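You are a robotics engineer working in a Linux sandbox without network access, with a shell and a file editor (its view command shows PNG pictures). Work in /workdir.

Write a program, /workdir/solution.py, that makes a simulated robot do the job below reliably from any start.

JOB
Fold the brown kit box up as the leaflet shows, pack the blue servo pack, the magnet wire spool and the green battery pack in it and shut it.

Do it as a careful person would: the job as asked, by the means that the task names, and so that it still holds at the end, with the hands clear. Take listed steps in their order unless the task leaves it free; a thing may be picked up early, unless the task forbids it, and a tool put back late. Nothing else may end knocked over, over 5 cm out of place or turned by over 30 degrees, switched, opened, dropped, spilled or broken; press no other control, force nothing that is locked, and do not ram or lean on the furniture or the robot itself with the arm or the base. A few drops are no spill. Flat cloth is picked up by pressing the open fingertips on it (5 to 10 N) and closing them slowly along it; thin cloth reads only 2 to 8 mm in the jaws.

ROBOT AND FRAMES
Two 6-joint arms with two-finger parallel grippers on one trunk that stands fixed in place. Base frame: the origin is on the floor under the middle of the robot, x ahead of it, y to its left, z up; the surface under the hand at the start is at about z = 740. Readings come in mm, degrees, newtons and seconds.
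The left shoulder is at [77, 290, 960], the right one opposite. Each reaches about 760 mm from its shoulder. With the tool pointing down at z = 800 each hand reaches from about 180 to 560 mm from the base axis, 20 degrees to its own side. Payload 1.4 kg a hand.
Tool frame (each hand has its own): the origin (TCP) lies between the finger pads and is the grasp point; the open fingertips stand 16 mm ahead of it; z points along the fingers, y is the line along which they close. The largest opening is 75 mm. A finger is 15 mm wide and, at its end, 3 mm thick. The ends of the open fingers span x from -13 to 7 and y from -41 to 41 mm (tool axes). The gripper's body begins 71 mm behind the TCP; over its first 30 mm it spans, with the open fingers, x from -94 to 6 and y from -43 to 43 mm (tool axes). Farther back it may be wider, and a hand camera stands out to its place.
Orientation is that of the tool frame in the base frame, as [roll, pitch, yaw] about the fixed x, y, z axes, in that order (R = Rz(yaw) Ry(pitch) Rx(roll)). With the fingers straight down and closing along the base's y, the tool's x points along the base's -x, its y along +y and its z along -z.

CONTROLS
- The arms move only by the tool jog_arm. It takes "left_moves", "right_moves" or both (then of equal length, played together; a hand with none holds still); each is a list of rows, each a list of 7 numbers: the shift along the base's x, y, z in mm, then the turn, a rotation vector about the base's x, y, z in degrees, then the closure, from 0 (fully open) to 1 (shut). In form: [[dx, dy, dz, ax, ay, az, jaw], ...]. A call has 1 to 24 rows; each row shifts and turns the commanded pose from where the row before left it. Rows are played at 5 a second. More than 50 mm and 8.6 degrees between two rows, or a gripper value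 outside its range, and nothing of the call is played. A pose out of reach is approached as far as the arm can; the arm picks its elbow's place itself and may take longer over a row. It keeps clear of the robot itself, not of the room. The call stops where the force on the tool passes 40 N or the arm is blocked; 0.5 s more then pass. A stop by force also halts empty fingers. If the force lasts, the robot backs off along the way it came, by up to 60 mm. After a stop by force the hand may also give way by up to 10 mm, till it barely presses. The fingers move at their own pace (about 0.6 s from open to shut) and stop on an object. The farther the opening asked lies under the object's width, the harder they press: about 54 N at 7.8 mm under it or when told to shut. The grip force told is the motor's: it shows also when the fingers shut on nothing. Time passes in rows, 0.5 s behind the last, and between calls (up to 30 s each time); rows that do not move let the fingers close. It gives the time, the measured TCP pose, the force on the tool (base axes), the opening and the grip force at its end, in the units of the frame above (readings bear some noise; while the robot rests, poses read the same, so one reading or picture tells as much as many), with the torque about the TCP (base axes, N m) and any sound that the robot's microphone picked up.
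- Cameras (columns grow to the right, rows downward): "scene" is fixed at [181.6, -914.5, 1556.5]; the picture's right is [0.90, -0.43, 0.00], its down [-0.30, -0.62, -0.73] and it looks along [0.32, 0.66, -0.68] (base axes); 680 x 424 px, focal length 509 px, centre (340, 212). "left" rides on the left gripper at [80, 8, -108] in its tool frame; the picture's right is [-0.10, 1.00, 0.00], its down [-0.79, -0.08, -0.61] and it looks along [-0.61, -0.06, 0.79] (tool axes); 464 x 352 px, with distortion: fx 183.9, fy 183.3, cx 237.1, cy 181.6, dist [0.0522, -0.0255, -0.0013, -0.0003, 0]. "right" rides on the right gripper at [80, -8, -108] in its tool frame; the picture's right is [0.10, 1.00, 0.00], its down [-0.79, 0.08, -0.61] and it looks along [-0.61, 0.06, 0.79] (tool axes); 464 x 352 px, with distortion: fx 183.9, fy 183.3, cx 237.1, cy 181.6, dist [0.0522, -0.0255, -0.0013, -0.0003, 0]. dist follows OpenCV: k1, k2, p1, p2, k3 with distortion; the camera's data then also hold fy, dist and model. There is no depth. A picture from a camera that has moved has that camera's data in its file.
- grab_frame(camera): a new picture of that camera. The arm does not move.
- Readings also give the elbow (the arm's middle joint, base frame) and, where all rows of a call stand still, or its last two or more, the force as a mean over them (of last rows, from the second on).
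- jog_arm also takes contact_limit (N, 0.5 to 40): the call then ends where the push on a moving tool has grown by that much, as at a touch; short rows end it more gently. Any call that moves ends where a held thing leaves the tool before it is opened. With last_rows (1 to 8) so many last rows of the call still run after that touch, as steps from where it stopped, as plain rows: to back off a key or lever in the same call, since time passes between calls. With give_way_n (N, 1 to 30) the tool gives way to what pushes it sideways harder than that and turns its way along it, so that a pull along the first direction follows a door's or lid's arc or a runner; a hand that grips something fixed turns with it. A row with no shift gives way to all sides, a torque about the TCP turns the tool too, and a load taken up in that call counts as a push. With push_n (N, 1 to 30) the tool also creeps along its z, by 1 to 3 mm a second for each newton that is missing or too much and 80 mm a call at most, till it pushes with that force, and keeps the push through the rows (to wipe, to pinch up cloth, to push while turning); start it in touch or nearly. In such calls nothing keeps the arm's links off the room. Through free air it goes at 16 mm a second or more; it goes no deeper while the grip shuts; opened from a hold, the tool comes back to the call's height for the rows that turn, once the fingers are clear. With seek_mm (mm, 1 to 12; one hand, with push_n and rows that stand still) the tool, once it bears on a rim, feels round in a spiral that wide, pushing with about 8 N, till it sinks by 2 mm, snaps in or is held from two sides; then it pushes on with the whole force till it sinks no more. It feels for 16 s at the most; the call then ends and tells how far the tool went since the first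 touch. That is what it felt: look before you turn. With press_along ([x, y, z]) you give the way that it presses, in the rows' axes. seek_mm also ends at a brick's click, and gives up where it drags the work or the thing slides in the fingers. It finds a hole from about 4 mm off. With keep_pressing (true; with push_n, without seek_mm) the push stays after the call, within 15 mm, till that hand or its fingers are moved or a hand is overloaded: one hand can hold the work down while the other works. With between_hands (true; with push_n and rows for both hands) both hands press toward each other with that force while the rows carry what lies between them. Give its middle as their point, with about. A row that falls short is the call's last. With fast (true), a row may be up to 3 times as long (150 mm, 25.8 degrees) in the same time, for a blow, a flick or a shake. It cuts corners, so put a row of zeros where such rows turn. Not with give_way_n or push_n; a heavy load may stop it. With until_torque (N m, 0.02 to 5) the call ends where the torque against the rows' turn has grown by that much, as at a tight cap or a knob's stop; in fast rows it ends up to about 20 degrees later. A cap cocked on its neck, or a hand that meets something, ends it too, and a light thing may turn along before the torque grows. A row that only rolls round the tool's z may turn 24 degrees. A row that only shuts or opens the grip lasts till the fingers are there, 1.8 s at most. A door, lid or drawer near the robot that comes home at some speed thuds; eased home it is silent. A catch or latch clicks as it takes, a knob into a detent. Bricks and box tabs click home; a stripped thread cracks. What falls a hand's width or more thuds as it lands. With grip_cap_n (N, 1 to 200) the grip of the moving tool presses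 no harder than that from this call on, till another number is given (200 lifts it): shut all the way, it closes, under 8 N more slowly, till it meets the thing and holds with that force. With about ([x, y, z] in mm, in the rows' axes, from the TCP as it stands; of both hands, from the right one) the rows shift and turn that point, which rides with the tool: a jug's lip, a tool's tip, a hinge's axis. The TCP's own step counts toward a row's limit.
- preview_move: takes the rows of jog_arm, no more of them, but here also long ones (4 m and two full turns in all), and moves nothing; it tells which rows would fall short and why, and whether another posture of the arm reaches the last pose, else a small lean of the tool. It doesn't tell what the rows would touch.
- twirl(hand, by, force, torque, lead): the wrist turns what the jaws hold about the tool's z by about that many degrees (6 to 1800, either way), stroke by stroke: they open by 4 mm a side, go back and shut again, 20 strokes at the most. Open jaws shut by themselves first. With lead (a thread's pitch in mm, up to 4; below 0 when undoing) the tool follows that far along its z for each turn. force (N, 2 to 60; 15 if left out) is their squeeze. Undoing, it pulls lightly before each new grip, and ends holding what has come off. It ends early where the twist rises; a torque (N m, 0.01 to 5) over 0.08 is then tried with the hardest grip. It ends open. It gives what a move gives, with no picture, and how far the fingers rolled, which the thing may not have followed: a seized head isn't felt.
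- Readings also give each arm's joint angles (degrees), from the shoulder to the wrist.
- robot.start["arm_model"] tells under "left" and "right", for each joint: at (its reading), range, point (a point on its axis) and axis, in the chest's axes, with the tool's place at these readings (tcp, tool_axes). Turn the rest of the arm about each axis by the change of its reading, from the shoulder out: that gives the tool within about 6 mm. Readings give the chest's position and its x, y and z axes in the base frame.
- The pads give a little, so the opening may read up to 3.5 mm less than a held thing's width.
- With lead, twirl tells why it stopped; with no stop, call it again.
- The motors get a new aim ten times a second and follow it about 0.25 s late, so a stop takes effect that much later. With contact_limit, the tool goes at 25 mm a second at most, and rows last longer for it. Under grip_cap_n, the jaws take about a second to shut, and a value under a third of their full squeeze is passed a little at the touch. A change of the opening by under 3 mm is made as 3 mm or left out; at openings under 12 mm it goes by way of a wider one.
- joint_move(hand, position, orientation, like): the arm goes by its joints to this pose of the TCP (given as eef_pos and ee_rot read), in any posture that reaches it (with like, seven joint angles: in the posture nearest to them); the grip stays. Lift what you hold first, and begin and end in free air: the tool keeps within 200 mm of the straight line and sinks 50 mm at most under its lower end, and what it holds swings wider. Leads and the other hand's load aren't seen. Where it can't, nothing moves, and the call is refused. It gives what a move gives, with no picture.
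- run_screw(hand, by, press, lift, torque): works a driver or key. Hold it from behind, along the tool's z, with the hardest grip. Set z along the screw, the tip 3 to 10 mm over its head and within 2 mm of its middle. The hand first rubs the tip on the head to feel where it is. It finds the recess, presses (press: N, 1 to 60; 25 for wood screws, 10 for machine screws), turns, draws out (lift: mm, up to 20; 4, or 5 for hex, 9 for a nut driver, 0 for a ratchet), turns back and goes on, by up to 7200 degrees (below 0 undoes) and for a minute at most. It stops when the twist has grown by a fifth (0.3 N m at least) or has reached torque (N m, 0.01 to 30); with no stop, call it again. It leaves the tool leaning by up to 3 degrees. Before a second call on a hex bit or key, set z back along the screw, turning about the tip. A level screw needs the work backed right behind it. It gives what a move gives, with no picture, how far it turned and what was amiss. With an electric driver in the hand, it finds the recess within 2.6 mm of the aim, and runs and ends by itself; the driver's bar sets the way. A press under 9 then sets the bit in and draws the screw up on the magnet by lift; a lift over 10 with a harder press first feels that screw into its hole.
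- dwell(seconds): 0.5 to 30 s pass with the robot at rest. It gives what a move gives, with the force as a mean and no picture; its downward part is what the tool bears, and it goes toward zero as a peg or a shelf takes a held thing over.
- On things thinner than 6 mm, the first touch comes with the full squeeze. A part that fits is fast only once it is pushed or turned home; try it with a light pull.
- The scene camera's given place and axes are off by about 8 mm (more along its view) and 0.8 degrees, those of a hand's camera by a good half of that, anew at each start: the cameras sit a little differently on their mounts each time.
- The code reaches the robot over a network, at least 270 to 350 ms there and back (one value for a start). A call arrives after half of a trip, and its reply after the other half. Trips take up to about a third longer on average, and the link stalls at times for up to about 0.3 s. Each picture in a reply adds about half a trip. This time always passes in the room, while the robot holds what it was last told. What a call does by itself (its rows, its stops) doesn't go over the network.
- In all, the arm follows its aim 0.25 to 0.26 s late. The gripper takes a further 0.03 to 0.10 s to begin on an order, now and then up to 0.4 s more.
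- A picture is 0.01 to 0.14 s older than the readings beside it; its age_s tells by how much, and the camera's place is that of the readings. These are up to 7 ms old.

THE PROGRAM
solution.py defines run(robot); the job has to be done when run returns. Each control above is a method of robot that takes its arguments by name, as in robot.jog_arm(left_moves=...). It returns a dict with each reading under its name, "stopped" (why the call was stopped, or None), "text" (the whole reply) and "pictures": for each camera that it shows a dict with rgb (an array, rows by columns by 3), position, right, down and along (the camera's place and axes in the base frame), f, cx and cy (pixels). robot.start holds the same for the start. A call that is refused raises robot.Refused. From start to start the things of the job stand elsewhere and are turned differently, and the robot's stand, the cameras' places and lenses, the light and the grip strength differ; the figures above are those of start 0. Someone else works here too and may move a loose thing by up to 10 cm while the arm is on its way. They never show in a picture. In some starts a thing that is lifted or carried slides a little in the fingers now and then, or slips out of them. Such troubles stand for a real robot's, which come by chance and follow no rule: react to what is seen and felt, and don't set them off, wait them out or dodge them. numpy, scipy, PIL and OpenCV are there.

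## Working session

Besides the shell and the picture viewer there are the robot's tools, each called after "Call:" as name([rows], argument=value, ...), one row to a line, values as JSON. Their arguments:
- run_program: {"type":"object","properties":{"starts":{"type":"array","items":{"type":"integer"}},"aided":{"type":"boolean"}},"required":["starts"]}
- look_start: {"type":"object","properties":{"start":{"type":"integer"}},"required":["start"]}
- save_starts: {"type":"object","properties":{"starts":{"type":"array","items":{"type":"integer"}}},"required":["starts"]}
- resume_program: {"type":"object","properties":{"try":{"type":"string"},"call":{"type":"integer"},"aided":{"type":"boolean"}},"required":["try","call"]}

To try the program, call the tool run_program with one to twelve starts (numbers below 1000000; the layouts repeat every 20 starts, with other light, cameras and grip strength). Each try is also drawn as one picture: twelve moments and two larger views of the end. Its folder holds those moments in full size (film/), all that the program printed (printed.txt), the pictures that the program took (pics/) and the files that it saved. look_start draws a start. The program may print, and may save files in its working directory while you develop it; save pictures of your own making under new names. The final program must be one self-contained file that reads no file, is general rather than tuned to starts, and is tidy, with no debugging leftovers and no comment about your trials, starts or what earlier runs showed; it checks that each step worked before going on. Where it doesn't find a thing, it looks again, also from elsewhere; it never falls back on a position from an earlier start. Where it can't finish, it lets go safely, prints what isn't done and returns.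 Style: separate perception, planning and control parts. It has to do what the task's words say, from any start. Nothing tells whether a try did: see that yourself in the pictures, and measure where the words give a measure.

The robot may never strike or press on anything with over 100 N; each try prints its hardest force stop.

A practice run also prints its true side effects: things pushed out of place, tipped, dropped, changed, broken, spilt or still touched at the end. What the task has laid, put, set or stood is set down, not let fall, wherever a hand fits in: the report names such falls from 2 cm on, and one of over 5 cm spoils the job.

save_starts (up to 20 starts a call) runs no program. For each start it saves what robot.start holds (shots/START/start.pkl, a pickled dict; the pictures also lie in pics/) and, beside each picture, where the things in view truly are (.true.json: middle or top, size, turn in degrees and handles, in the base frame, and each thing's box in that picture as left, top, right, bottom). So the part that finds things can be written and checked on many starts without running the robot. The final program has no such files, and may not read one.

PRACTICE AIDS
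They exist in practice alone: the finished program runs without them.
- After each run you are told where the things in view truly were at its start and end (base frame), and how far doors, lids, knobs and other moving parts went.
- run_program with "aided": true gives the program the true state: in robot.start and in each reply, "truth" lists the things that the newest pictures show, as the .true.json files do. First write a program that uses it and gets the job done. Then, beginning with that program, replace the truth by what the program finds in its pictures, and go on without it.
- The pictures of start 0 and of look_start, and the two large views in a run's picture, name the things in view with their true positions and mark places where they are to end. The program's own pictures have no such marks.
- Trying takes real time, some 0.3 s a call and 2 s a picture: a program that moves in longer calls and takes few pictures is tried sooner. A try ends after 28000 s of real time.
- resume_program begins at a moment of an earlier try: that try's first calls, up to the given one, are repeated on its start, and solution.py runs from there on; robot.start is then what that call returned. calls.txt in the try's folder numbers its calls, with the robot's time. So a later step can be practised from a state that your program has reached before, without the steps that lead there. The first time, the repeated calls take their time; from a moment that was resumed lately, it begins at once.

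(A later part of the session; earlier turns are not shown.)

```bash
cd /workdir && ls && cat solution.py && wc -l src/* dev/hook.py && cat dev/hook.py
```

```text
dev
o
pics
runs
shots
solution.py
src
start0
t.py
view
exec(open('/workdir/dev/hook.py').read())
@wrapped
def run(robot):
    rig=Rig(robot)
    for a in rig.arms.values(): a.unsure=True
    rig.rest(rig['left'],rig['right']); true_frame(rig)
    t_fold(rig,FAR_SIDE,dwell=12)
    t_fold(rig,NEAR_SIDE,[(88,130,-130,130,48)])
    for e in EARS: t_ear(rig,e,[(-100,100,-85,85,55)])
    true_frame(rig); DEV('all')
   87 src/a_geom.py
   85 src/b_kin.py
    7 src/c_box.py
  237 src/e_plan.py
  176 src/f_ctrl.py
  101 src/g_job.py
   54 dev/hook.py
  747 total
"""development wrapper: builds the program from src/, logs, and offers the truth"""
import sys,glob,pickle,time
exec(''.join(open(f).read() for f in sorted(glob.glob('/workdir/src/*.py'))))
np.set_printoptions(precision=1,suppress=True,linewidth=220)
NAMES={'':'base','left side':'fs','right side':'ns','left front ear':'ffe','right front ear':'nfe','left back ear':'fbe','right back ear':'nbe','front wall':'fw','wall top':'wt','inner wall':'iw','back wall':'bw','lid':'lid','lid flap':'flap','left lid wing':'fwing','right lid wing':'nwing','inside':'inside'}
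class Spy:
    def __init__(s,robot,strict=True):
        s.robot=robot; s.start=robot.start; s.Refused=robot.Refused; s.T={}; s.log=[]; s.n=0; s.strict=strict; s.take('start',{},robot.start)
    def take(s,k,kw,r):
        s.seen={NAMES.get(t['name'].replace('brown kit box','').strip(),t['name']):t for t in r.get('truth',[])}; s.T.update(s.seen); s.log.append((k,kw,r)); s.time=r.get('time_s')
        ex=[(a,v) for a,v in r.items() if not any(a.endswith(x) for x in ['_pos','_rot','_force','_torque','_width',' angles','_elbow','position','axes',' force']) and a not in ('text','truth','pictures','time_s','arm_model','stopped') and v is not None and 'joints allow' not in a and 'so far' not in a]
        if ex and k in('jog_arm','joint_move','dwell'): print(s.n,'NOTE',str(ex)[:330])
        return r
    def __getattr__(s,k):
        def f(**kw):
            s.n+=1; return s.take(k,kw,getattr(s.robot,k)(**kw))
        return f
    def state(s):
        b=s.T.get('base'); 
        return ('B(%.0f,%.0f,%.0f)%.0f/%.0f '%(*b['centre'],wrap(b['yaw']+180),b['tilt']) if b else '')+' '.join('%s=%.0f'%(k,t['now']) for k,t in s.seen.items() if 'now' in t and abs(t['now'])>0.9)
SPY=None
def DEV(*a):
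    o=['%s g%s e%s F%s w%.0f'%(x.hand[0],x.goal,x.tip-x.goal,x.felt,x.width) if isinstance(x,Arm) else x for x in a]
    print(SPY.n,*o,SPY.state())
def wrapped(f):
    def run(robot):
        global SPY
        sys.stdout=open('out.txt','w',buffering=1); SPY=Spy(robot)
        try: f(SPY)
        except (Stopped,Failed) as e: print('ABORT',repr(e)[:300])
        finally:
            print('end',SPY.time); pickle.dump(SPY.log,open('log.pkl','wb'))
    return run
CORR={'left':vec(1,6,-1),'right':vec(1,1,-3)}
def true_frame(rig,cam='scene'):
    if cam: rig.robot.grab_frame(camera=cam)
    b=SPY.T['base']; f=Frame(vec(*b['centre'][:2],740),wrap(b['yaw']+180))
    for h in CORR: rig[h].frame=Frame(f.origin-CORR[h],f.yaw)
    return f
def desc(*st):
    return ' | '.join('%s %s yaw%.0f tilt%s room%.0f'%(s.hand[0],s.place,heading(-s.axes[:,0]),np.degrees(np.arcsin(-s.axes[:2,2])),s.room) for s in st)
def t_fold(rig,c,blocks=(),dwell=0):
    H=Hands(rig); f=true_frame(rig,None); work=fold_work(c,blocks); hold=fold_hold(c,blocks); w,h=plan_pair(f,work,hold); print(c.panel,desc(w,h))
    holder=H.press_down(h,hold.gap); arm=rig[w.hand]
    rig.travel(arm,c.edge(0)+w.place+12*c.out+HOVER*Z,w.axes,work.tool_point(w.axes),work.gap); rig.robot.grab_frame(camera=arm.hand)
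    for k in range(3):
        a=H.lift_edge(arm,holder,c,w.place)
        if a>24: break
    H.overfold(arm,holder,c,w.place,15,dwell); H.withdraw(arm); DEV('done'); rig.rest(arm); H.withdraw(holder); rig.rest(holder)
def t_ear(rig,e,blocks=()):
    H=Hands(rig); f=true_frame(rig,None); work=ear_work(e); hold=ear_hold(e,blocks); w,h=plan_pair(f,work,hold); print(e.panel,desc(w,h))
    holder=H.press_down(h,hold.gap); arm=rig[w.hand]
    rig.travel(arm,e.pushing_place(-25)+60*Z,w.axes,EAR_POINT,0); rig.robot.grab_frame(camera=arm.hand)
    H.fold_ear(arm,e); arm.shift(60*Z); rig.play(); DEV('done'); rig.rest(arm); H.withdraw(holder); rig.rest(holder)
```

```bash
cd /workdir && cat src/a_geom.py src/b_kin.py src/c_box.py src/e_plan.py
```

```text
"""Fold the kit box, pack the three parts in it and shut it.

Units are mm, degrees and newtons.  The box frame has its origin on the table under the middle of the box's
floor; its x points to the far side wall and its y to the front (the wall that is rolled over).
"""
from dataclasses import dataclass

import cv2
import numpy as np
from scipy.spatial.transform import Rotation

# =====================================================================================================
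# Geometry
# =====================================================================================================

TABLE_Z = 740.0
X, Y, Z = np.eye(3)
ZERO = np.zeros(3)
DOWN = np.diag([-1.0, 1.0, -1.0])


class Failed(Exception):
    """A step of the job could not be done."""


def vec(*values):
    return np.array(values, float)


def cos(angle):
    return np.cos(np.radians(angle))


def sin(angle):
    return np.sin(np.radians(angle))


def wrap(angle, period=360.0):
    return (angle + period / 2) % period - period / 2


def norm(v):
    return np.linalg.norm(v, axis=-1)


def heading(v):
    return np.degrees(np.arctan2(v[..., 1], v[..., 0]))


def turn(axis, angle=1.0):
    """Rotation matrices for the rotation vectors axis * angle."""
    w = np.asarray(axis, float) * np.asarray(angle, float)[..., None]
    return Rotation.from_rotvec(w.reshape(-1, 3), degrees=True).as_matrix().reshape(w.shape + (3,))


def turn_of(matrix):
    return Rotation.from_matrix(matrix).as_rotvec(degrees=True)


def apply(matrix, v):
    return np.einsum("...ij,...j->...i", matrix, v)


def tool_axes(yaw, tilt=ZERO):
    """Fingers down and turned by yaw, then the hand's top leant along the level vector tilt by its length."""
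    return turn(np.cross(Z, tilt)) @ turn(Z, yaw) @ DOWN


@dataclass
class Frame:
    """A level frame, given in the base frame."""
    origin: np.ndarray
    yaw: float

    @property
    def axes(self):
        return turn(Z, self.yaw)

    def to_base(self, p):
        return self.origin + apply(self.axes, p)

    def from_base(self, p):
        return apply(self.axes.T, p - self.origin)


BASE = Frame(vec(0, 0, TABLE_Z), 0.0)


# =====================================================================================================
# The arms: kinematics, compliance and the room they take up.  All of it works on stacks of poses.
# =====================================================================================================

SHOULDER = {"left": vec(60, 300, 960), "right": vec(60, -300, 960)}
WRIST_TO_TCP = vec(44, 0, 166.25)
UPPER_ARM, FOREARM, WRIST_LINK = vec(0, 0, 264), vec(-60, 0, 245), vec(0, 0, 74)
JOINT_LOW, JOINT_HIGH = vec(-140, -88, 2, -88, -88, -118), vec(140, 118, 175, 88, 88, 118)
JOINT_STIFFNESS = vec(76, 76, 76, 13, 13, 10)       # N m / rad
JOINT_FRICTION = vec(0.25, 1.2, 0.8, 0.9, 0.55, 0.5)  # lag in degrees
SHELF_FRONT, SHELF_BOTTOM, SHELF_TOP = 156.0, 795.0, 867.0

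# Balls that outline an arm: link (0 tool, 1 and 2 wrist, 3 forearm), centre in its axes, radius.
BALL_PAIRS = [(0, -6, 35, 32, 8), (0, 2, 54, -19, 3), (0, 8, 63, -57, 6), (0, -64, 47, -35, 3), (0, -103, 42, -79, 4),
              (0, -36, 64, -72, 7), (0, -89, 66, -61, 3), (0, -20, 35, -35, 15), (3, -21, 31, -10, 18)]
BALL_SINGLES = [(0, -22, 4, -122, 22), (0, -44, 0, -75, 35), (0, 94, 2, -127, 11), (0, 42, -4, -130, 4),
                (1, -9, -1, 8, 30), (1, 3, -2, -10, 29), (2, 15, 3, 15, 19), (2, -66, 0, -10, 35), (2, -4, 1, -53, 46),
                (3, 6, 0, -41, 40), (3, -15, 7, -115, 25), (3, 0, -20, -160, 30), (3, 25, -37, -195, 39)]
BALLS = np.vstack([BALL_PAIRS, np.multiply(BALL_PAIRS, [1, 1, -1, 1, 1]), BALL_SINGLES]).astype(float)


def solve_joints(hand, position, axes):
    """Joint angles for TCP poses, and roughly how many mm are left to the end of the arm's range."""
    wrist = position - apply(axes, WRIST_TO_TCP) - SHOULDER[hand]
    swing = heading(wrist)
    m = turn(Z, -swing) @ axes
    pitch = np.degrees(np.arctan2(m[..., 0, 2], m[..., 2, 2])) % 360
    r = norm(wrist[..., :2]) - 20 - WRIST_LINK[2] * sin(pitch)
    z = wrist[..., 2] - WRIST_LINK[2] * cos(pitch)
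    upper, fore = norm(UPPER_ARM), norm(FOREARM)
    bend = np.arccos(np.clip((r * r + z * z - upper ** 2 - fore ** 2) / (2 * upper * fore), -1, 1))
    lift = np.degrees(np.arctan2(r, z) - np.arctan2(fore * np.sin(bend), upper + fore * np.cos(bend)))
    elbow = np.degrees(bend + np.arctan2(-FOREARM[0], FOREARM[2]))
    q = np.stack([swing, lift, elbow, pitch - lift - elbow, -np.degrees(np.arcsin(np.clip(m[..., 1, 2], -1, 1))),
                  np.degrees(np.arctan2(m[..., 1, 0], m[..., 1, 1]))], -1)
    return q, np.minimum(upper + fore - np.hypot(r, z), joint_room(q))


def joint_room(q):
    return 2 * np.minimum(q - JOINT_LOW, JOINT_HIGH - q).min(-1)


def link_frames(hand, q):
    """Places and axes of the six joints' links, from the shoulder out."""
    axes = [turn(Z, q[..., 0])]
    for axis, k in ((Y, 1), (Y, 2), (Y, 3), (X, 4), (Z, 5)):
        axes.append(axes[-1] @ turn(axis, q[..., k]))
    places = [SHOULDER[hand] + 0 * q[..., :3]]
    for link, offset in zip(axes, (20 * X, UPPER_ARM, FOREARM, WRIST_LINK, ZERO)):
        places.append(places[-1] + apply(link, offset))
    return places, axes


def tcp_pose(hand, q):
    places, axes = link_frames(hand, q)
    return places[5] + apply(axes[5], WRIST_TO_TCP), axes[5]


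def deflection(hand, q, point, force):
    """How far the joints' aim has to lie beyond q for the hand to push with this force at this place."""
    places, axes = link_frames(hand, q)
    torques = [np.sum(link[..., k] * np.cross(point - place, force), -1)
               for place, link, k in zip(places, axes, (2, 1, 1, 1, 0, 2))]
    return np.degrees(np.stack(torques, -1) / 1000 / JOINT_STIFFNESS)


def ball_centres(hand, q):
    places, axes = link_frames(hand, q)
    origins = np.stack([places[5] + apply(axes[5], WRIST_TO_TCP), places[4], places[4], places[3]], -2)
    link = BALLS[:, 0].astype(int)
    return origins[..., link, :] + apply(np.stack(axes[:1:-1], -3)[..., link, :, :], BALLS[:, 1:4])


def room_to_shelf(centres):
    ahead = np.maximum(centres[..., 0] - SHELF_FRONT, -20)
    beside = np.maximum(centres[..., 2] - SHELF_TOP, SHELF_BOTTOM - centres[..., 2])
    gap = np.where(beside > 0, np.hypot(np.maximum(ahead, 0), beside), np.maximum(ahead, beside))
    return (gap - BALLS[:, 4]).min(-1)


def room_between(a, b):
    square = (a * a).sum(-1)[..., :, None] + (b * b).sum(-1)[..., None, :] - 2 * a @ np.swapaxes(b, -1, -2)
    return (np.sqrt(np.maximum(square, 0)) - BALLS[:, 4:] - BALLS[:, 4]).min((-1, -2))


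# =====================================================================================================
# The box
# =====================================================================================================

CARD = 2.7


# =====================================================================================================
# Planning: where and how the hands stand for a step
# =====================================================================================================

FINGERTIP = vec(4, 0, 16)
POKE_GAP = 48.0        # jaw opening while one finger works a flap
POKE_FORCE = 11.5      # pressure on a flap's edge that lets the fingertip lift it by friction
HOLD_FORCE = 24.0
EDGE_OVERLAP = 11.0    # how far the fingertip lies below a flap's edge while it folds the flap


@dataclass(frozen=True)
class Crease:
    """A crease that is folded from the flat.  spot is its middle, out points along the flap."""
    panel: str
    spot: np.ndarray
    out: np.ndarray
    length: float
    half_span: float
    hold_range: tuple
    overfold: float

    @property
    def along(self):
        return np.cross(Z, self.out)

    def radial(self, angle):
        return self.out * cos(angle) + Z * sin(angle)

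    def normal(self, angle):
        return Z * cos(angle) - self.out * sin(angle)

    def edge(self, angle):
        """The flap's outer edge, on its lower face."""
        return self.spot + self.radial(angle) * self.length + (Z - self.normal(angle)) * CARD / 2

    def pushing_place(self, angle):
        return self.edge(angle) - self.radial(max(angle, 102)) * EDGE_OVERLAP


@dataclass
class Stance:
    """One hand's part in a step, in the box frame."""
    hand: str
    place: np.ndarray
    axes: np.ndarray
    room: float = 0.0


def finger_point(axes, direction, gap):
    """The tip (tool frame) of the finger that stands on this side of the hand."""
    side = np.sign(np.sum(axes[..., 1] * direction, -1))
    return FINGERTIP + side[..., None] * Y * gap / 2


def hand_outline(gap):
    """Points on the wedge-shaped fingers and the camera, in the tool frame, leaving out the very tips."""
    points = [(7 - share * 1.15 * h, side * width * (gap / 2 + 3 + 0.36 * h), 16 - h)
              for h in (14, 28, 48, 75) for share in (0, 0.5, 1) for side in (-1, 1) for width in (1, 0.4)]
    return vec(*points, (112, -22, -108), (112, 22, -108), (70, 0, -95))


def room_to_blocks(points, blocks):
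    """Clearance of point clouds from the table and from blocks (x0, x1, y0, y1, top) that stand on it."""
    room = points[..., 2].min(-1) + 12
    for x0, x1, y0, y1, top in blocks:
        beyond = np.stack([np.maximum(x0 - points[..., 0], points[..., 0] - x1),
                           np.maximum(y0 - points[..., 1], points[..., 1] - y1), points[..., 2] - top], -1)
        gap = norm(np.maximum(beyond, 0)) + np.minimum(beyond.max(-1), 0)
        room = np.minimum(room, 2 * gap.min(-1) + 12)
    return room


def assess(hand, frame, place, axes, point=FINGERTIP, force=ZERO, gap=0.0, blocks=()):
    """The room left when a hand's point pushes at a place (box frame), and the balls that outline its aim."""
    tcp = place - apply(axes, point)
    q, room = solve_joints(hand, frame.to_base(tcp), frame.axes @ axes)
    aim = q + deflection(hand, q, frame.to_base(place), apply(frame.axes, force))
    balls = ball_centres(hand, aim)
    outline = tcp[..., None, :] + apply(axes[..., None, :, :], hand_outline(gap))
    rooms = [room + 10, joint_room(aim), room_to_shelf(balls), room_to_shelf(ball_centres(hand, q)),
             room_to_blocks(outline, blocks)]
    return np.min(rooms, 0), balls


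def search(rate, low, high, count=260, rounds=5):
    """The best values within bounds, by repeated sampling; rate gives (room, cost) for a stack of values."""
    random = np.random.default_rng(0)
    low, high = vec(*low), vec(*high)
    values = random.uniform(low, high, (2 * count, len(low)))
    for _ in range(rounds):
        room, cost = rate(*values.T)
        merit = np.minimum(room, AMPLE_ROOM) - cost
        order = np.argsort(-merit)[:count // 10]
        best = values[order]
        values = np.vstack([best, np.clip(best[random.integers(len(best) // 2, size=count)]
                                          + random.normal(size=(count, len(low))) * 0.6 * best.std(0), low, high)])
    return best[0], room[order[0]], merit[order[0]]


AMPLE_ROOM = 24.0


def other_hand(hand):
    return "left" if hand == "right" else "right"


def level(x, y):
    return np.stack([x, y, 0 * x], -1)


@dataclass
class Work:
    """What the working hand has to do: the places where it pushes, with the forces, and how it may stand."""
    touches: list
    out: np.ndarray          # the jaws close along this line, and the hand leans toward it
    lean: tuple              # least, best and most
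    gap: float = 0.0
    finger: float = 0.0      # 1: the outer finger works, -1: the inner one, 0: both
    slide: float = 0.0       # how far the whole may be shifted sideways
    twist: float = 12.0
    roll: float = 28.0
    point: np.ndarray = None
    blocks: tuple = ()

    def tool_point(self, axes):
        return finger_point(axes, self.out * self.finger, self.gap) if self.point is None else self.point


@dataclass
class Hold:
    """Where the other hand may press the card down: on a line from the best place to the last usable one."""
    best: np.ndarray
    last: np.ndarray
    half_span: float
    in_line: bool = True     # with shut jaws behind the push; else with two spread fingertips anywhere
    blocks: tuple = ()

    @property
    def gap(self):
        return 0.0 if self.in_line else 70.0


def plan_pair(frame, work, hold, hands=("left", "right")):
    """Stances for the hand that works and the hand that holds, with as much room around them as can be had."""
    along = np.cross(Z, work.out)

    def stances(facing, slide, lean, roll, twist, back, off_line, hold_yaw, hold_pitch, hold_roll):
        shift = (slide * work.slide)[..., None] * along
        axes = tool_axes(facing + twist, lean[..., None] * work.out + roll[..., None] * along)
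        place = hold.best + back[..., None] * (hold.last - hold.best) + off_line[..., None] * along + CARD * Z
        tilt = apply(turn(Z, hold_yaw), level(hold_pitch, hold_roll * hold.in_line))
        return shift, axes, place + shift * hold.in_line, tool_axes(hold_yaw, tilt)

    def rate(hand, facing, *values):
        shift, axes, place, hold_axes = stances(facing, *values)
        room, holder = assess(other_hand(hand), frame, place, hold_axes, FINGERTIP, -HOLD_FORCE * Z, hold.gap, hold.blocks)
        room = np.minimum(room, AMPLE_ROOM + 4 * (hold.half_span - np.abs((place - hold.best) @ along)))
        for spot, force in work.touches:
            left, balls = assess(hand, frame, spot + shift, axes, work.tool_point(axes), force, work.gap, work.blocks)
            room = np.min([room, left, room_between(balls, holder)], 0)
        slide, lean, roll, twist, back, off_line, _, hold_pitch, hold_roll = values
        cost = (slide ** 2 + ((lean - work.lean[1]) / 4) ** 2 + (roll / 13) ** 2 + (twist / work.twist) ** 2 * 3
                + (off_line / 12) ** 2 + (hold_pitch ** 2 + hold_roll ** 2) / 20 ** 2 + 4 * back ** 2)
        return room, cost

    options = []
    for hand in hands:
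        for facing in heading(along) + vec(0, 180):
            if abs(wrap(facing + frame.yaw - heading(frame.to_base(work.touches[0][0]) - SHOULDER[hand]))) > 103 + work.twist:
                continue
            low = [-1, work.lean[0], -work.roll, -work.twist, 0, -28, -170, -30, -30]
            high = [1, work.lean[2], work.roll, work.twist, 1, 28, 170, 30, 30]
            values, room, merit = search(lambda *v: rate(hand, facing, *v), low, high)
            shift, axes, place, hold_axes = stances(facing, *map(np.asarray, values))
            options.append((merit, Stance(hand, shift, axes, room), Stance(other_hand(hand), place, hold_axes, room)))
    return max(options, key=lambda option: option[0])[1:]


def fold_work(c, blocks=()):
    touches = [(c.edge(0) + 12 * c.out + 20 * Z, ZERO), (c.edge(0) + 12 * c.out, -4 * Z),
               (c.edge(10), 6 * c.normal(10) - POKE_FORCE * c.radial(10)),
               (c.edge(38), 8 * c.normal(38) - POKE_FORCE * c.radial(38))]
    touches += [(c.pushing_place(a), 7 * c.normal(a)) for a in (110, c.overfold) if c.overfold]
    return Work(touches, c.out, (10, 12, 18), POKE_GAP, 1, c.half_span, blocks=blocks)


def fold_hold(c, blocks=()):
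    return Hold(c.spot - c.out * c.hold_range[0], c.spot - c.out * c.hold_range[1], c.half_span + 5, blocks=blocks)


@dataclass(frozen=True)
class Ear:
    """An ear of a standing side wall; side and end tell at which corner of the box."""
    panel: str
    side: int
    end: int

    def normal(self, angle):
        return -self.side * X * cos(angle) - self.end * Y * sin(angle)

    def pushing_place(self, angle):
        hinge = vec(self.side * 92, self.end * 71.2, 44)
        return hinge + 38 * self.normal(angle - 90) - 11 * self.normal(angle)


EAR_POINT = vec(-5, 0, -4)   # the middle of the shut fingers at the height of an ear's top edge
EAR_OVERFOLD = 152.0


def ear_work(ear, blocks=()):
    touches = [(ear.pushing_place(-25) + 45 * Z, ZERO), (ear.pushing_place(-25), ZERO)]
    touches += [(ear.pushing_place(a), 2.5 * ear.normal(a)) for a in (60, EAR_OVERFOLD)]
    return Work(touches, X, (-10, 0, 10), twist=50, roll=12, point=EAR_POINT, blocks=blocks)


def ear_hold(ear, blocks=()):
    return Hold(vec(0, -140, 0), vec(0, -200, 0), 25, False, blocks) if ear.end > 0 else \
        Hold(vec(0, 125, 0), vec(0, 140, 0), 25, False, blocks)


def plan_route(hand, start, goal, other, via):
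    """Joint way points from start to goal that keep clear of the other arm's balls; None if there are none."""
    floor = min(tcp_pose(hand, q)[0][2] for q in (start, goal)) - 15
    best, best_room = None, -np.inf
    for points in [[start, goal]] + [[start, q, goal] for q in via]:
        q = np.vstack([np.linspace(a, b, 12)[1:-1] for a, b in zip(points, points[1:])])
        balls = ball_centres(hand, q)
        room = min(room_between(balls, other).min(), room_to_shelf(balls).min(),
                   2 * (tcp_pose(hand, q)[0][:, 2].min() - floor) + 10)
        if room > best_room:
            best, best_room = points[1:], room
        if room > 12:
            break
    return best if best_room > -3 else None
```

```bash
cd /workdir && cat src/f_ctrl.py src/g_job.py; cat o
```

```text
# =====================================================================================================
# Control: soft arms that are steered by a place and a force
# =====================================================================================================

REST = {"left": (vec(290, 235, 905), tool_axes(-10)), "right": (vec(290, -235, 905), tool_axes(10))}
FULL_GAP = 75.0


class Stopped(Exception):
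    """The robot ended a move early or could not follow it."""


class Arm:
    """Collects the rows of one arm.  Places, axes and forces are given in self.frame, the box frame as this
    arm's own camera last saw it.  The aim is set off from the goal by what friction and the force take."""

    def __init__(self, rig, hand):
        self.rig, self.hand = rig, hand
        self.frame = BASE
        self.point = FINGERTIP
        self.gap = FULL_GAP
        self.lag_up, self.lag_down = JOINT_FRICTION.copy(), -JOINT_FRICTION
        self.take_up()

    def take_up(self, command=None):
        """Start anew from the measured pose."""
        self.position, self.axes = self.measured()
        self.command = command or (self.position, self.axes)
        self.q = solve_joints(self.hand, self.position, self.axes)[0]
        self.lag = solve_joints(self.hand, *self.command)[0] - self.q
        self.force, self.rows, self.unsure = ZERO, [], False

    def measured(self):
        reading = self.rig.reading
        axes = Rotation.from_euler("xyz", reading[self.hand + "_ee_rot"], degrees=True).as_matrix()
        return vec(*reading[self.hand + "_eef_pos"]), axes

    @property
    def tip(self):
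        position, axes = self.measured()
        return self.frame.from_base(position + axes @ self.point)

    @property
    def goal(self):
        return self.frame.from_base(self.position + self.axes @ self.point)

    @property
    def width(self):
        return self.rig.reading[self.hand + "_gripper_width"]

    @property
    def felt(self):
        return self.frame.axes.T @ vec(*self.rig.reading[self.hand + "_contact_force"])

    def move(self, place=None, axes=None, force=None, gap=None, point=None, rows=None, step=25.0):
        """Take the working point straight to a place while the axes and the force change evenly."""
        self.point = self.point if point is None else point
        self.gap = self.gap if gap is None else gap
        place0, axes0, force0 = self.position + self.axes @ self.point, self.axes, self.force
        way = ZERO if place is None else self.frame.to_base(place) - place0
        spin = ZERO if axes is None else turn_of(self.frame.axes @ axes @ axes0.T)
        more = ZERO if force is None else self.frame.axes @ force - force0
        rows = rows or int(np.ceil(max(norm(way) / step, norm(spin) / 6, norm(more) / 8, 1)))
        for share in np.arange(1, rows + 1) / rows:
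            self.axes, self.force = turn(spin, share) @ axes0, force0 + more * share
            self.position = place0 + way * share - self.axes @ self.point
            self.add_row(solve_joints(self.hand, self.position, self.axes)[0])
        return self

    def shift(self, way, **options):
        return self.move(self.goal + way, **options)

    def glide(self, q):
        """Go to a posture by the joints."""
        start = self.q
        position, axes = tcp_pose(self.hand, q)
        rows = int(np.ceil(max(norm(position - self.position) / 34, np.abs(q - start).max() / 7.5, 1)))
        for share in np.arange(1, rows + 1) / rows:
            self.add_row(start + (q - start) * share)
        self.position, self.axes = position, axes
        return self

    def wait(self, rows):
        return self.move(rows=rows)

    def add_row(self, q):
        self.lag = np.clip(self.lag + 6 * (q - self.q), self.lag_down, self.lag_up)
        self.q = q
        aim = q + self.lag + deflection(self.hand, q, self.position + self.axes @ self.point, self.force)
        self.rows.append((*tcp_pose(self.hand, aim), 1 - self.gap / FULL_GAP))

    def learn_friction(self):
        """After a free move, fit the allowance for friction and sag to where the joints came to rest."""
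        lag = self.q + self.lag - solve_joints(self.hand, *self.measured())[0]
        up, down = self.lag >= self.lag_up - 1e-6, self.lag <= self.lag_down + 1e-6
        miss = np.clip(np.where(up, lag - self.lag_up, np.where(down, lag - self.lag_down, 0)), -1, 1)
        self.lag_down = self.lag_down + np.where(down, 0.7, 0.25) * miss
        self.lag_up = np.maximum(self.lag_up + np.where(up, 0.7, 0.25) * miss, self.lag_down + 0.2)


class Rig:
    """The two arms and their link to the robot."""

    def __init__(self, robot):
        self.robot, self.reading = robot, robot.start
        self.arms = {hand: Arm(self, hand) for hand in SHOULDER}

    def __getitem__(self, hand):
        return self.arms[hand]

    def line_up(self):
        """Let the arm with fewer rows wait, so that the next rows of both begin together."""
        count = max(len(arm.rows) for arm in self.arms.values())
        for arm in self.arms.values():
            arm.rows += [arm.rows[-1] if arm.rows else (*arm.command, 1 - arm.gap / FULL_GAP)] * (count - len(arm.rows))

    def play(self, settle=False, **options):
        """Send the collected rows; with settle, the arms end at rest in free air."""
        arms = [arm for arm in self.arms.values() if arm.rows]
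        moves = {arm.hand: [] for arm in arms}
        for k in range(max(len(arm.rows) for arm in arms) + 2 * settle):
            steps = {}
            for arm in arms:
                position, axes, closure = arm.rows[min(k, len(arm.rows) - 1)]
                steps[arm.hand] = position - arm.command[0], turn_of(axes @ arm.command[1].T), closure
                arm.command = position, axes
            parts = int(np.ceil(max(1, *[max(norm(way) / 49, norm(spin) / 8.5) for way, spin, _ in steps.values()])))
            for hand, (way, spin, closure) in steps.items():
                moves[hand] += [[float(v) for v in (*way / parts, *spin / parts, closure)]] * parts
        for arm in arms:
            arm.rows = []
        for k in range(0, len(moves[arms[0].hand]), 24):
            self.reading = self.robot.jog_arm(**{hand + "_moves": rows[k:k + 24] for hand, rows in moves.items()}, **options)
            short = [arm for arm in arms if any(key.startswith(arm.hand + " hand out of reach") for key in self.reading)]
            if self.reading["stopped"]:
                for arm in arms:
                    arm.take_up()
                raise Stopped(self.reading["stopped"])
            for arm in short:
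                arm.unsure = True
        for arm in arms:
            if settle and not arm.force.any() and not arm.unsure:
                arm.learn_friction()

    def pin_command(self, arm):
        """Make the robot's commanded pose known again; the arm has to be in free air."""
        position, axes = arm.measured()
        position = position + 5 * Z
        orientation = Rotation.from_matrix(axes).as_euler("xyz", degrees=True)
        self.reading = self.robot.joint_move(hand=arm.hand, position=position.tolist(), orientation=orientation.tolist())
        arm.take_up((position, axes))

    def travel(self, arm, place, axes, point=FINGERTIP, gap=None):
        """Carry a hand through free air to a place in its frame, around the other arm."""
        if arm.unsure:
            self.pin_command(arm)
        arm.point, arm.gap = point, arm.gap if gap is None else gap
        goal, room = solve_joints(arm.hand, arm.frame.to_base(place - axes @ point), arm.frame.axes @ axes)
        other = self[other_hand(arm.hand)]
        balls = ball_centres(other.hand, solve_joints(other.hand, *other.command)[0])
        rest = solve_joints(arm.hand, *REST[arm.hand])[0]
        middle = (arm.q + goal) / 2
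        via = [middle + vec(0, -10, 0, 10, 0, 0), (middle + rest) / 2, np.r_[(goal + rest)[:3] / 2, goal[3:]], rest]
        route = plan_route(arm.hand, arm.q, goal, balls, via)
        if room < -8 or route is None:
            raise Stopped("the %s hand finds no way to its place" % arm.hand)
        for q in route:
            arm.glide(q)
        self.play(settle=True)

    def rest(self, *arms):
        for arm in arms:
            position, axes = REST[arm.hand]
            self.travel(arm, arm.frame.from_base(position), arm.frame.axes.T @ axes, ZERO, FULL_GAP)


# =====================================================================================================
# The steps of the job
# =====================================================================================================

FAR_SIDE = Crease("far side", vec(84, 0, 0), X, 49.5, 45, (75, 120), 140)
NEAR_SIDE = Crease("near side", vec(-84, 0, 0), -X, 49.5, 45, (75, 120), 140)
FAR_WING = Crease("far wing", vec(79.5, -208, 0), X, 41.5, 18, (70, 112), 172)
NEAR_WING = Crease("near wing", vec(-79.5, -208, 0), -X, 41.5, 18, (70, 112), 172)
FLAP = Crease("flap", vec(0, -262.7, 0), -Y, 40, 35, (45, 80), 172)
FRONT = Crease("front", vec(0, 74.5, 0), Y, 101.5, 10, (70, 105), 0)
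EARS = [Ear("far front ear", 1, 1), Ear("near front ear", -1, 1), Ear("far back ear", 1, -1), Ear("near back ear", -1, -1)]
HOVER = 85.0


class Hands:
    """What the hands can do with the card."""

    def __init__(self, rig):
        self.rig = rig

    def press_down(self, stance, gap):
        arm = self.rig[stance.hand]
        self.rig.travel(arm, stance.place + HOVER * Z, stance.axes, gap=gap)
        arm.move(stance.place + 22 * Z).move(stance.place, step=10).move(force=-HOLD_FORCE * Z)
        self.rig.play()
        return arm

    def withdraw(self, *arms):
        for arm in arms:
            arm.move(force=ZERO).shift(max(HOVER - arm.goal[2], 10) * Z)
            self.rig.play()

    def swing(self, arm, holder, path, normal, squeeze, start, end, push, stride, gain, most=11.0):
        """Follow path(angle) stride by stride, pushing along normal(angle) as hard as it takes to keep up and
        with squeeze(angle) besides.  Returns the angle reached before the finger lost the path, if it did."""
        angles = np.arange(start - 10, end + 25.0)
        places = np.array([path(a) for a in angles])
        angle = start
        log = []
        for _ in range(int(1.6 * (end - start) / stride + 5)):
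            goal = min(angle + stride, end + 3)
            middle = 0.4 * angle + 0.6 * goal
            force = push * normal(middle) + squeeze(middle)
            arm.move(path(goal), force=force, rows=2)
            holder.move(force=-HOLD_FORCE * Z - 0.25 * force * vec(1, 1, 0), rows=2)
            self.rig.play()
            miss = norm(places - arm.tip)
            log.append('%.0f/T%.0f/o%.0f' % (angles[miss.argmin()], push, miss.min()))
            if miss.min() > 16:
                break
            angle = angles[miss.argmin()]
            push = np.clip(push + np.clip((goal - angle - 2) * gain, -1.5, 1.5), 1, most)
            if angle >= end - 2:
                break
        DEV('swing', *log)
        return angle

    def lift_edge(self, arm, holder, c, shift, end=38, force=POKE_FORCE, push=3.5, stride=9):
        """Press a fingertip against a flat flap's edge and take the edge up by friction, till the crease sets."""
        edge = c.edge(0) + shift
        arm.move(edge + 12 * c.out + 20 * Z).move(edge + 10 * c.out, step=8).move(force=-4 * Z - 2 * c.out)
        arm.move(edge, rows=3).move(force=-8 * Z - 6 * c.out, rows=2).wait(1)
        self.rig.line_up()
        arm.move(force=-3 * Z - force * c.out, rows=2)
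        holder.move(force=-HOLD_FORCE * Z + 0.25 * force * c.out, rows=2)
        self.rig.play()
        DEV('edge', arm, holder)
        hinge = arm.tip - c.out * c.length
        angle = self.swing(arm, holder, lambda a: hinge + c.radial(a) * c.length, c.normal,
                           lambda a: -force * c.radial(a), 0, end, push, stride, 0.25)
        arm.move(c.edge(angle) + shift, force=ZERO, rows=2).move(c.edge(angle / 2) + shift + 14 * c.out + 3 * Z, rows=2)
        holder.move(force=-HOLD_FORCE * Z, rows=2)
        self.rig.play()
        DEV('released')
        return angle

    def overfold(self, arm, holder, c, shift, start, dwell=0):
        """Push a raised flap over, so far that it springs back to upright."""
        path = lambda a: c.pushing_place(a) + shift
        arm.move(c.edge(start) * vec(1, 1, 0) + shift + 14 * c.out + max(path(start)[2], 2) * Z).move(path(start), rows=2)
        angle = self.swing(arm, holder, path, c.normal, lambda a: -6 * max(0, 1 - a / 80) * c.radial(a),
                           start, c.overfold, 4.5, 18, 0.15)
        if dwell:
            arm.wait(5 * dwell); self.rig.play(); DEV('held')
        for a in np.linspace(angle, min(angle, 65), 7)[1:]:
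            arm.move(path(a), force=ZERO, rows=1)
        holder.move(force=-HOLD_FORCE * Z, rows=3)
        self.rig.play()
        return angle

    def fold_ear(self, arm, ear):
        arm.move(ear.pushing_place(-25), step=15)
        for a in np.linspace(-25, EAR_OVERFOLD, 13)[1:]:
            arm.move(ear.pushing_place(a), force=ear.normal(a) * np.clip(a / 20, 0, 2.5), rows=1)
        arm.wait(2)
        self.rig.play()
        DEV('ear over', arm)
        for a in np.linspace(EAR_OVERFOLD, 55, 6)[1:]:
            arm.move(ear.pushing_place(a), force=ZERO, rows=1)

#!/bin/bash
cat $(ls -d /workdir/runs/*|tail -${1:-1}|head -1)/out.txt
```

Call:
run_program(starts=[15], aided=true)

```text
start 15: the program ran to its end; ended at 86 s after 36 calls; force stops 1, the hardest at 40 N; side effects: kit box is still touched; picture: runs/026_start15/film.png
truly, at the start (base frame, mm): brown kit box middle [370.0, 62.0, 741.0], turned -179.0 degrees; blue servo pack middle [599.0, 108.0, 752.0], turned 80.0 degrees; brown kit box inside top [370.0, 60.0, 743.0], turned -179.0 degrees; magnet wire spool middle [598.0, -19.0, 751.0], turned 16.0 degrees; green battery pack middle [564.0, -115.0, 751.0], turned -117.0 degrees; brown kit box right lid wing middle [276.0, -137.0, 741.0], turned to 0.0 degrees (shut 90.0, open 0.0); brown kit box right front ear middle [259.0, 160.0, 741.0], turned to -0.0 degrees (shut 90.0, open 0.0); brown kit box front wall middle [368.0, 161.0, 741.0], turned to -0.0 degrees (shut 90.0, open 0.0); brown kit box lid middle [374.0, -132.0, 741.0], turned to 0.0 degrees (shut 90.0, open 0.0); brown kit box wall top middle [367.0, 189.0, 741.0], turned to -0.0 degrees (shut 90.0, open 0.0); brown kit box right side middle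 [261.0, 59.0, 741.0], turned to -0.0 degrees (shut 90.0, open 0.0); brown kit box right back ear middle [264.0, -39.0, 741.0], turned to 0.0 degrees (shut 90.0, open 0.0); brown kit box inner wall middle [367.0, 216.0, 741.0], turned to 0.0 degrees (shut 90.0, open 0.0); brown kit box back wall middle [372.0, -38.0, 741.0], turned to -0.0 degrees (shut 90.0, open 0.0); brown kit box lid flap middle [376.0, -221.0, 741.0], turned to 0.0 degrees (shut 90.0, open 0.0); brown kit box left lid wing middle [472.0, -133.0, 741.0], turned to 0.0 degrees (shut 90.0, open 0.0)
truly, at the end (base frame, mm): brown kit box middle [373.0, 67.0, 741.0], turned -179.0 degrees; blue servo pack middle [642.0, 86.0, 752.0], turned 89.0 degrees; brown kit box inside top [373.0, 66.0, 743.0], turned -179.0 degrees; magnet wire spool middle [598.0, -19.0, 751.0], turned 16.0 degrees; green battery pack middle [564.0, -115.0, 751.0], turned -117.0 degrees; brown kit box right side middle [265.0, 65.0, 742.0], turned to 0.1 degrees (shut 90.0, open 0.0); brown kit box right front ear middle [263.0, 166.0, 742.0], turned to 0.1 degrees (shut 90.0, open 0.0); brown kit box back wall middle [375.0, -32.0, 742.0], turned to 0.1 degrees (shut 90.0, open 0.0); brown kit box left side middle [482.0, 70.0, 742.0], turned to 0.2 degrees (shut 90.0, open 0.0); brown kit box front wall middle [371.0, 167.0, 742.0], turned to 0.0 degrees (shut 90.0, open 0.0); brown kit box right back ear middle [267.0, -34.0, 742.0], turned to 0.1 degrees (shut 90.0, open 0.0); brown kit box wall top middle [371.0, 194.0, 742.0], turned to 0.0 degrees (shut 90.0, open 0.0); brown kit box left back ear middle [484.0, -29.0, 742.0], turned to 0.6 degrees (shut 90.0, open 0.0); brown kit box left front ear middle [480.0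, 170.0, 742.0], turned to 0.1 degrees (shut 90.0, open 0.0); brown kit box inner wall middle [370.0, 222.0, 742.0], turned to -0.0 degrees (shut 90.0, open 0.0); brown kit box lid middle [377.0, -126.0, 742.0], turned to -0.1 degrees (shut 90.0, open 0.0)
truly, parts that move: brown kit box right lid wing turns from 90 (shut) to 0 (open) degrees: 0 at the start, 0 to 0 on the way, 0 at the end; brown kit box right front ear turns from 90 (shut) to 0 (open) degrees: -0 at the start, -0 to 0.1 on the way, 0.1 at the end; brown kit box front wall turns from 90 (shut) to 0 (open) degrees: -0 at the start, -0 to 0.5 on the way, 0 at the end; brown kit box lid turns from 90 (shut) to 0 (open) degrees: 0 at the start, -0.1 to 0.1 on the way, -0.1 at the end; brown kit box wall top turns from 90 (shut) to 0 (open) degrees: -0 at the start, -0 to -0 on the way, 0 at the end; brown kit box right side turns from 90 (shut) to 0 (open) degrees: -0 at the start, -0 to 0.1 on the way, 0.1 at the end; brown kit box right back ear turns from 90 (shut) to 0 (open) degrees: 0 at the start, 0 to 0.1 on the way, 0.1 at the end; brown kit box inner wall turns from 90 (shut) to 0 (open) degrees: 0 at the start, 0 to 0 on the way, -0 at the end
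```

```bash
cd /workdir && ./o; cat runs/026_start15/calls.txt | cut -c1-150 | tail -30
```

```text
far side l [ 0.  13.1  0. ] yaw-85 tilt[ 9.8 20.4] room22 | r [-11.   16.6   2.7] yaw161 tilt[-21.7  -2.9] room22
8 NOTE [('right hand out of reach, approached as far as the arm can', 'row 1 (row 1: the arm would meet the other arm; short by 29.0 mm and 1.0 degrees)')]
9 NOTE [('left hand out of reach, approached as far as the arm can', 'row 1 (row 1: the arm would meet the other arm; short by 26.0 mm and 8.0 degrees)')]
11 edge l g[133.5  13.1   0. ] e[-292.6  204.9   61.5] F[ 2.  -0.  -0.8] w48 r g[-11.   16.6   2.7] e[ 7.7  3.6 87.6] F[-2.5 -4.2  0.8] w0 B(370,62,741)1/0 
12 NOTE [('left hand out of reach, approached as far as the arm can', "row 1 (row 1: the arm would meet the robot's body; short by 22.0 mm and 0.0 degrees)")]
12 swing 16/T4/o26 B(370,62,741)1/0 
13 NOTE [('left hand out of reach, approached as far as the arm can', 'row 8 (row 8: the arm would meet the other arm; short by 39.0 mm and 1.0 degrees)')]
13 released B(370,62,741)1/0 
14 NOTE [('left hand out of reach, approached as far as the arm can', 'row 5 (row 5: the arm would meet the other arm; short by 22.0 mm and 4.0 degrees)')]
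14 edge l g[133.5  13.1   0. ] e[-48.7  64.9   4.4] F[ 3.7 -0.9  4.1] w48 r g[-11.   16.6   2.7] e[ 6.6  5.5 88.2] F[ 0.1 -3.2  0.9] w0 B(370,62,741)1/0 
15 swing 62/T4/o89 B(354,70,741)5/0 
16 released B(373,67,742)1/0 
17 NOTE [('left hand out of reach, approached as far as the arm can', 'row 5 (row 5: the arm would meet the other arm; short by 13.0 mm and 2.0 degrees)')]
17 edge l g[133.5  13.1   0. ] e[37.8 54.7  1.3] F[0.1 0.9 6.6] w48 r g[-11.   16.6   2.7] e[-1.9  3.3 84.4] F[1.3 1.  0.2] w0 B(373,67,742)1/0 
18 swing 2/T4/o70 B(373,67,742)1/0 
19 released B(373,67,742)1/0 
20 swing 9/T4/o88 B(373,67,742)1/0 
23 held B(373,67,742)1/0 
25 done B(373,67,742)1/0 
28 NOTE [('right hand out of reach, approached as far as the arm can', 'row 3 (row 3: the arm would meet the other arm; short by 9.0 mm and 1.0 degrees)')]
near side l [-0.  19.4 -0. ] yaw-84 tilt[-10.    7.7] room10 | r [ 7.6 11.9  2.7] yaw-32 tilt[ -2.1 -33.6] room10
36 NOTE [('stopped in row 8 (left hand)', 'the force on the tool passed its limit at 40 N (the readings are from after the stop); the commanded pose is now the measured one')]
ABORT Stopped('stopped in row 8 (left hand): the force on the tool passed its limit at 40 N (the readings are from after the stop); the commanded pose is now the measured one')
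end 85.7
7 15.4 s jog_arm
8 16.5 s jog_arm
9 18.1 s jog_arm
10 18.4 s grab_frame
11 22.5 s jog_arm
12 23.6 s jog_arm
13 26.0 s jog_arm
14 27.9 s jog_arm
15 29.2 s jog_arm
16 31.2 s jog_arm
17 33.1 s jog_arm
18 34.5 s jog_arm
19 36.8 s jog_arm
20 38.7 s jog_arm
21 44.4 s jog_arm
22 50.1 s jog_arm
23 53.3 s jog_arm
24 55.6 s jog_arm
25 57.5 s jog_arm
26 58.5 s joint_move
27 62.0 s jog_arm
28 63.5 s jog_arm
29 64.6 s joint_move
30 70.3 s jog_arm
31 72.7 s jog_arm
32 76.5 s jog_arm
33 79.2 s jog_arm
34 82.8 s jog_arm
35 83.2 s grab_frame
36 85.7 s jog_arm
```

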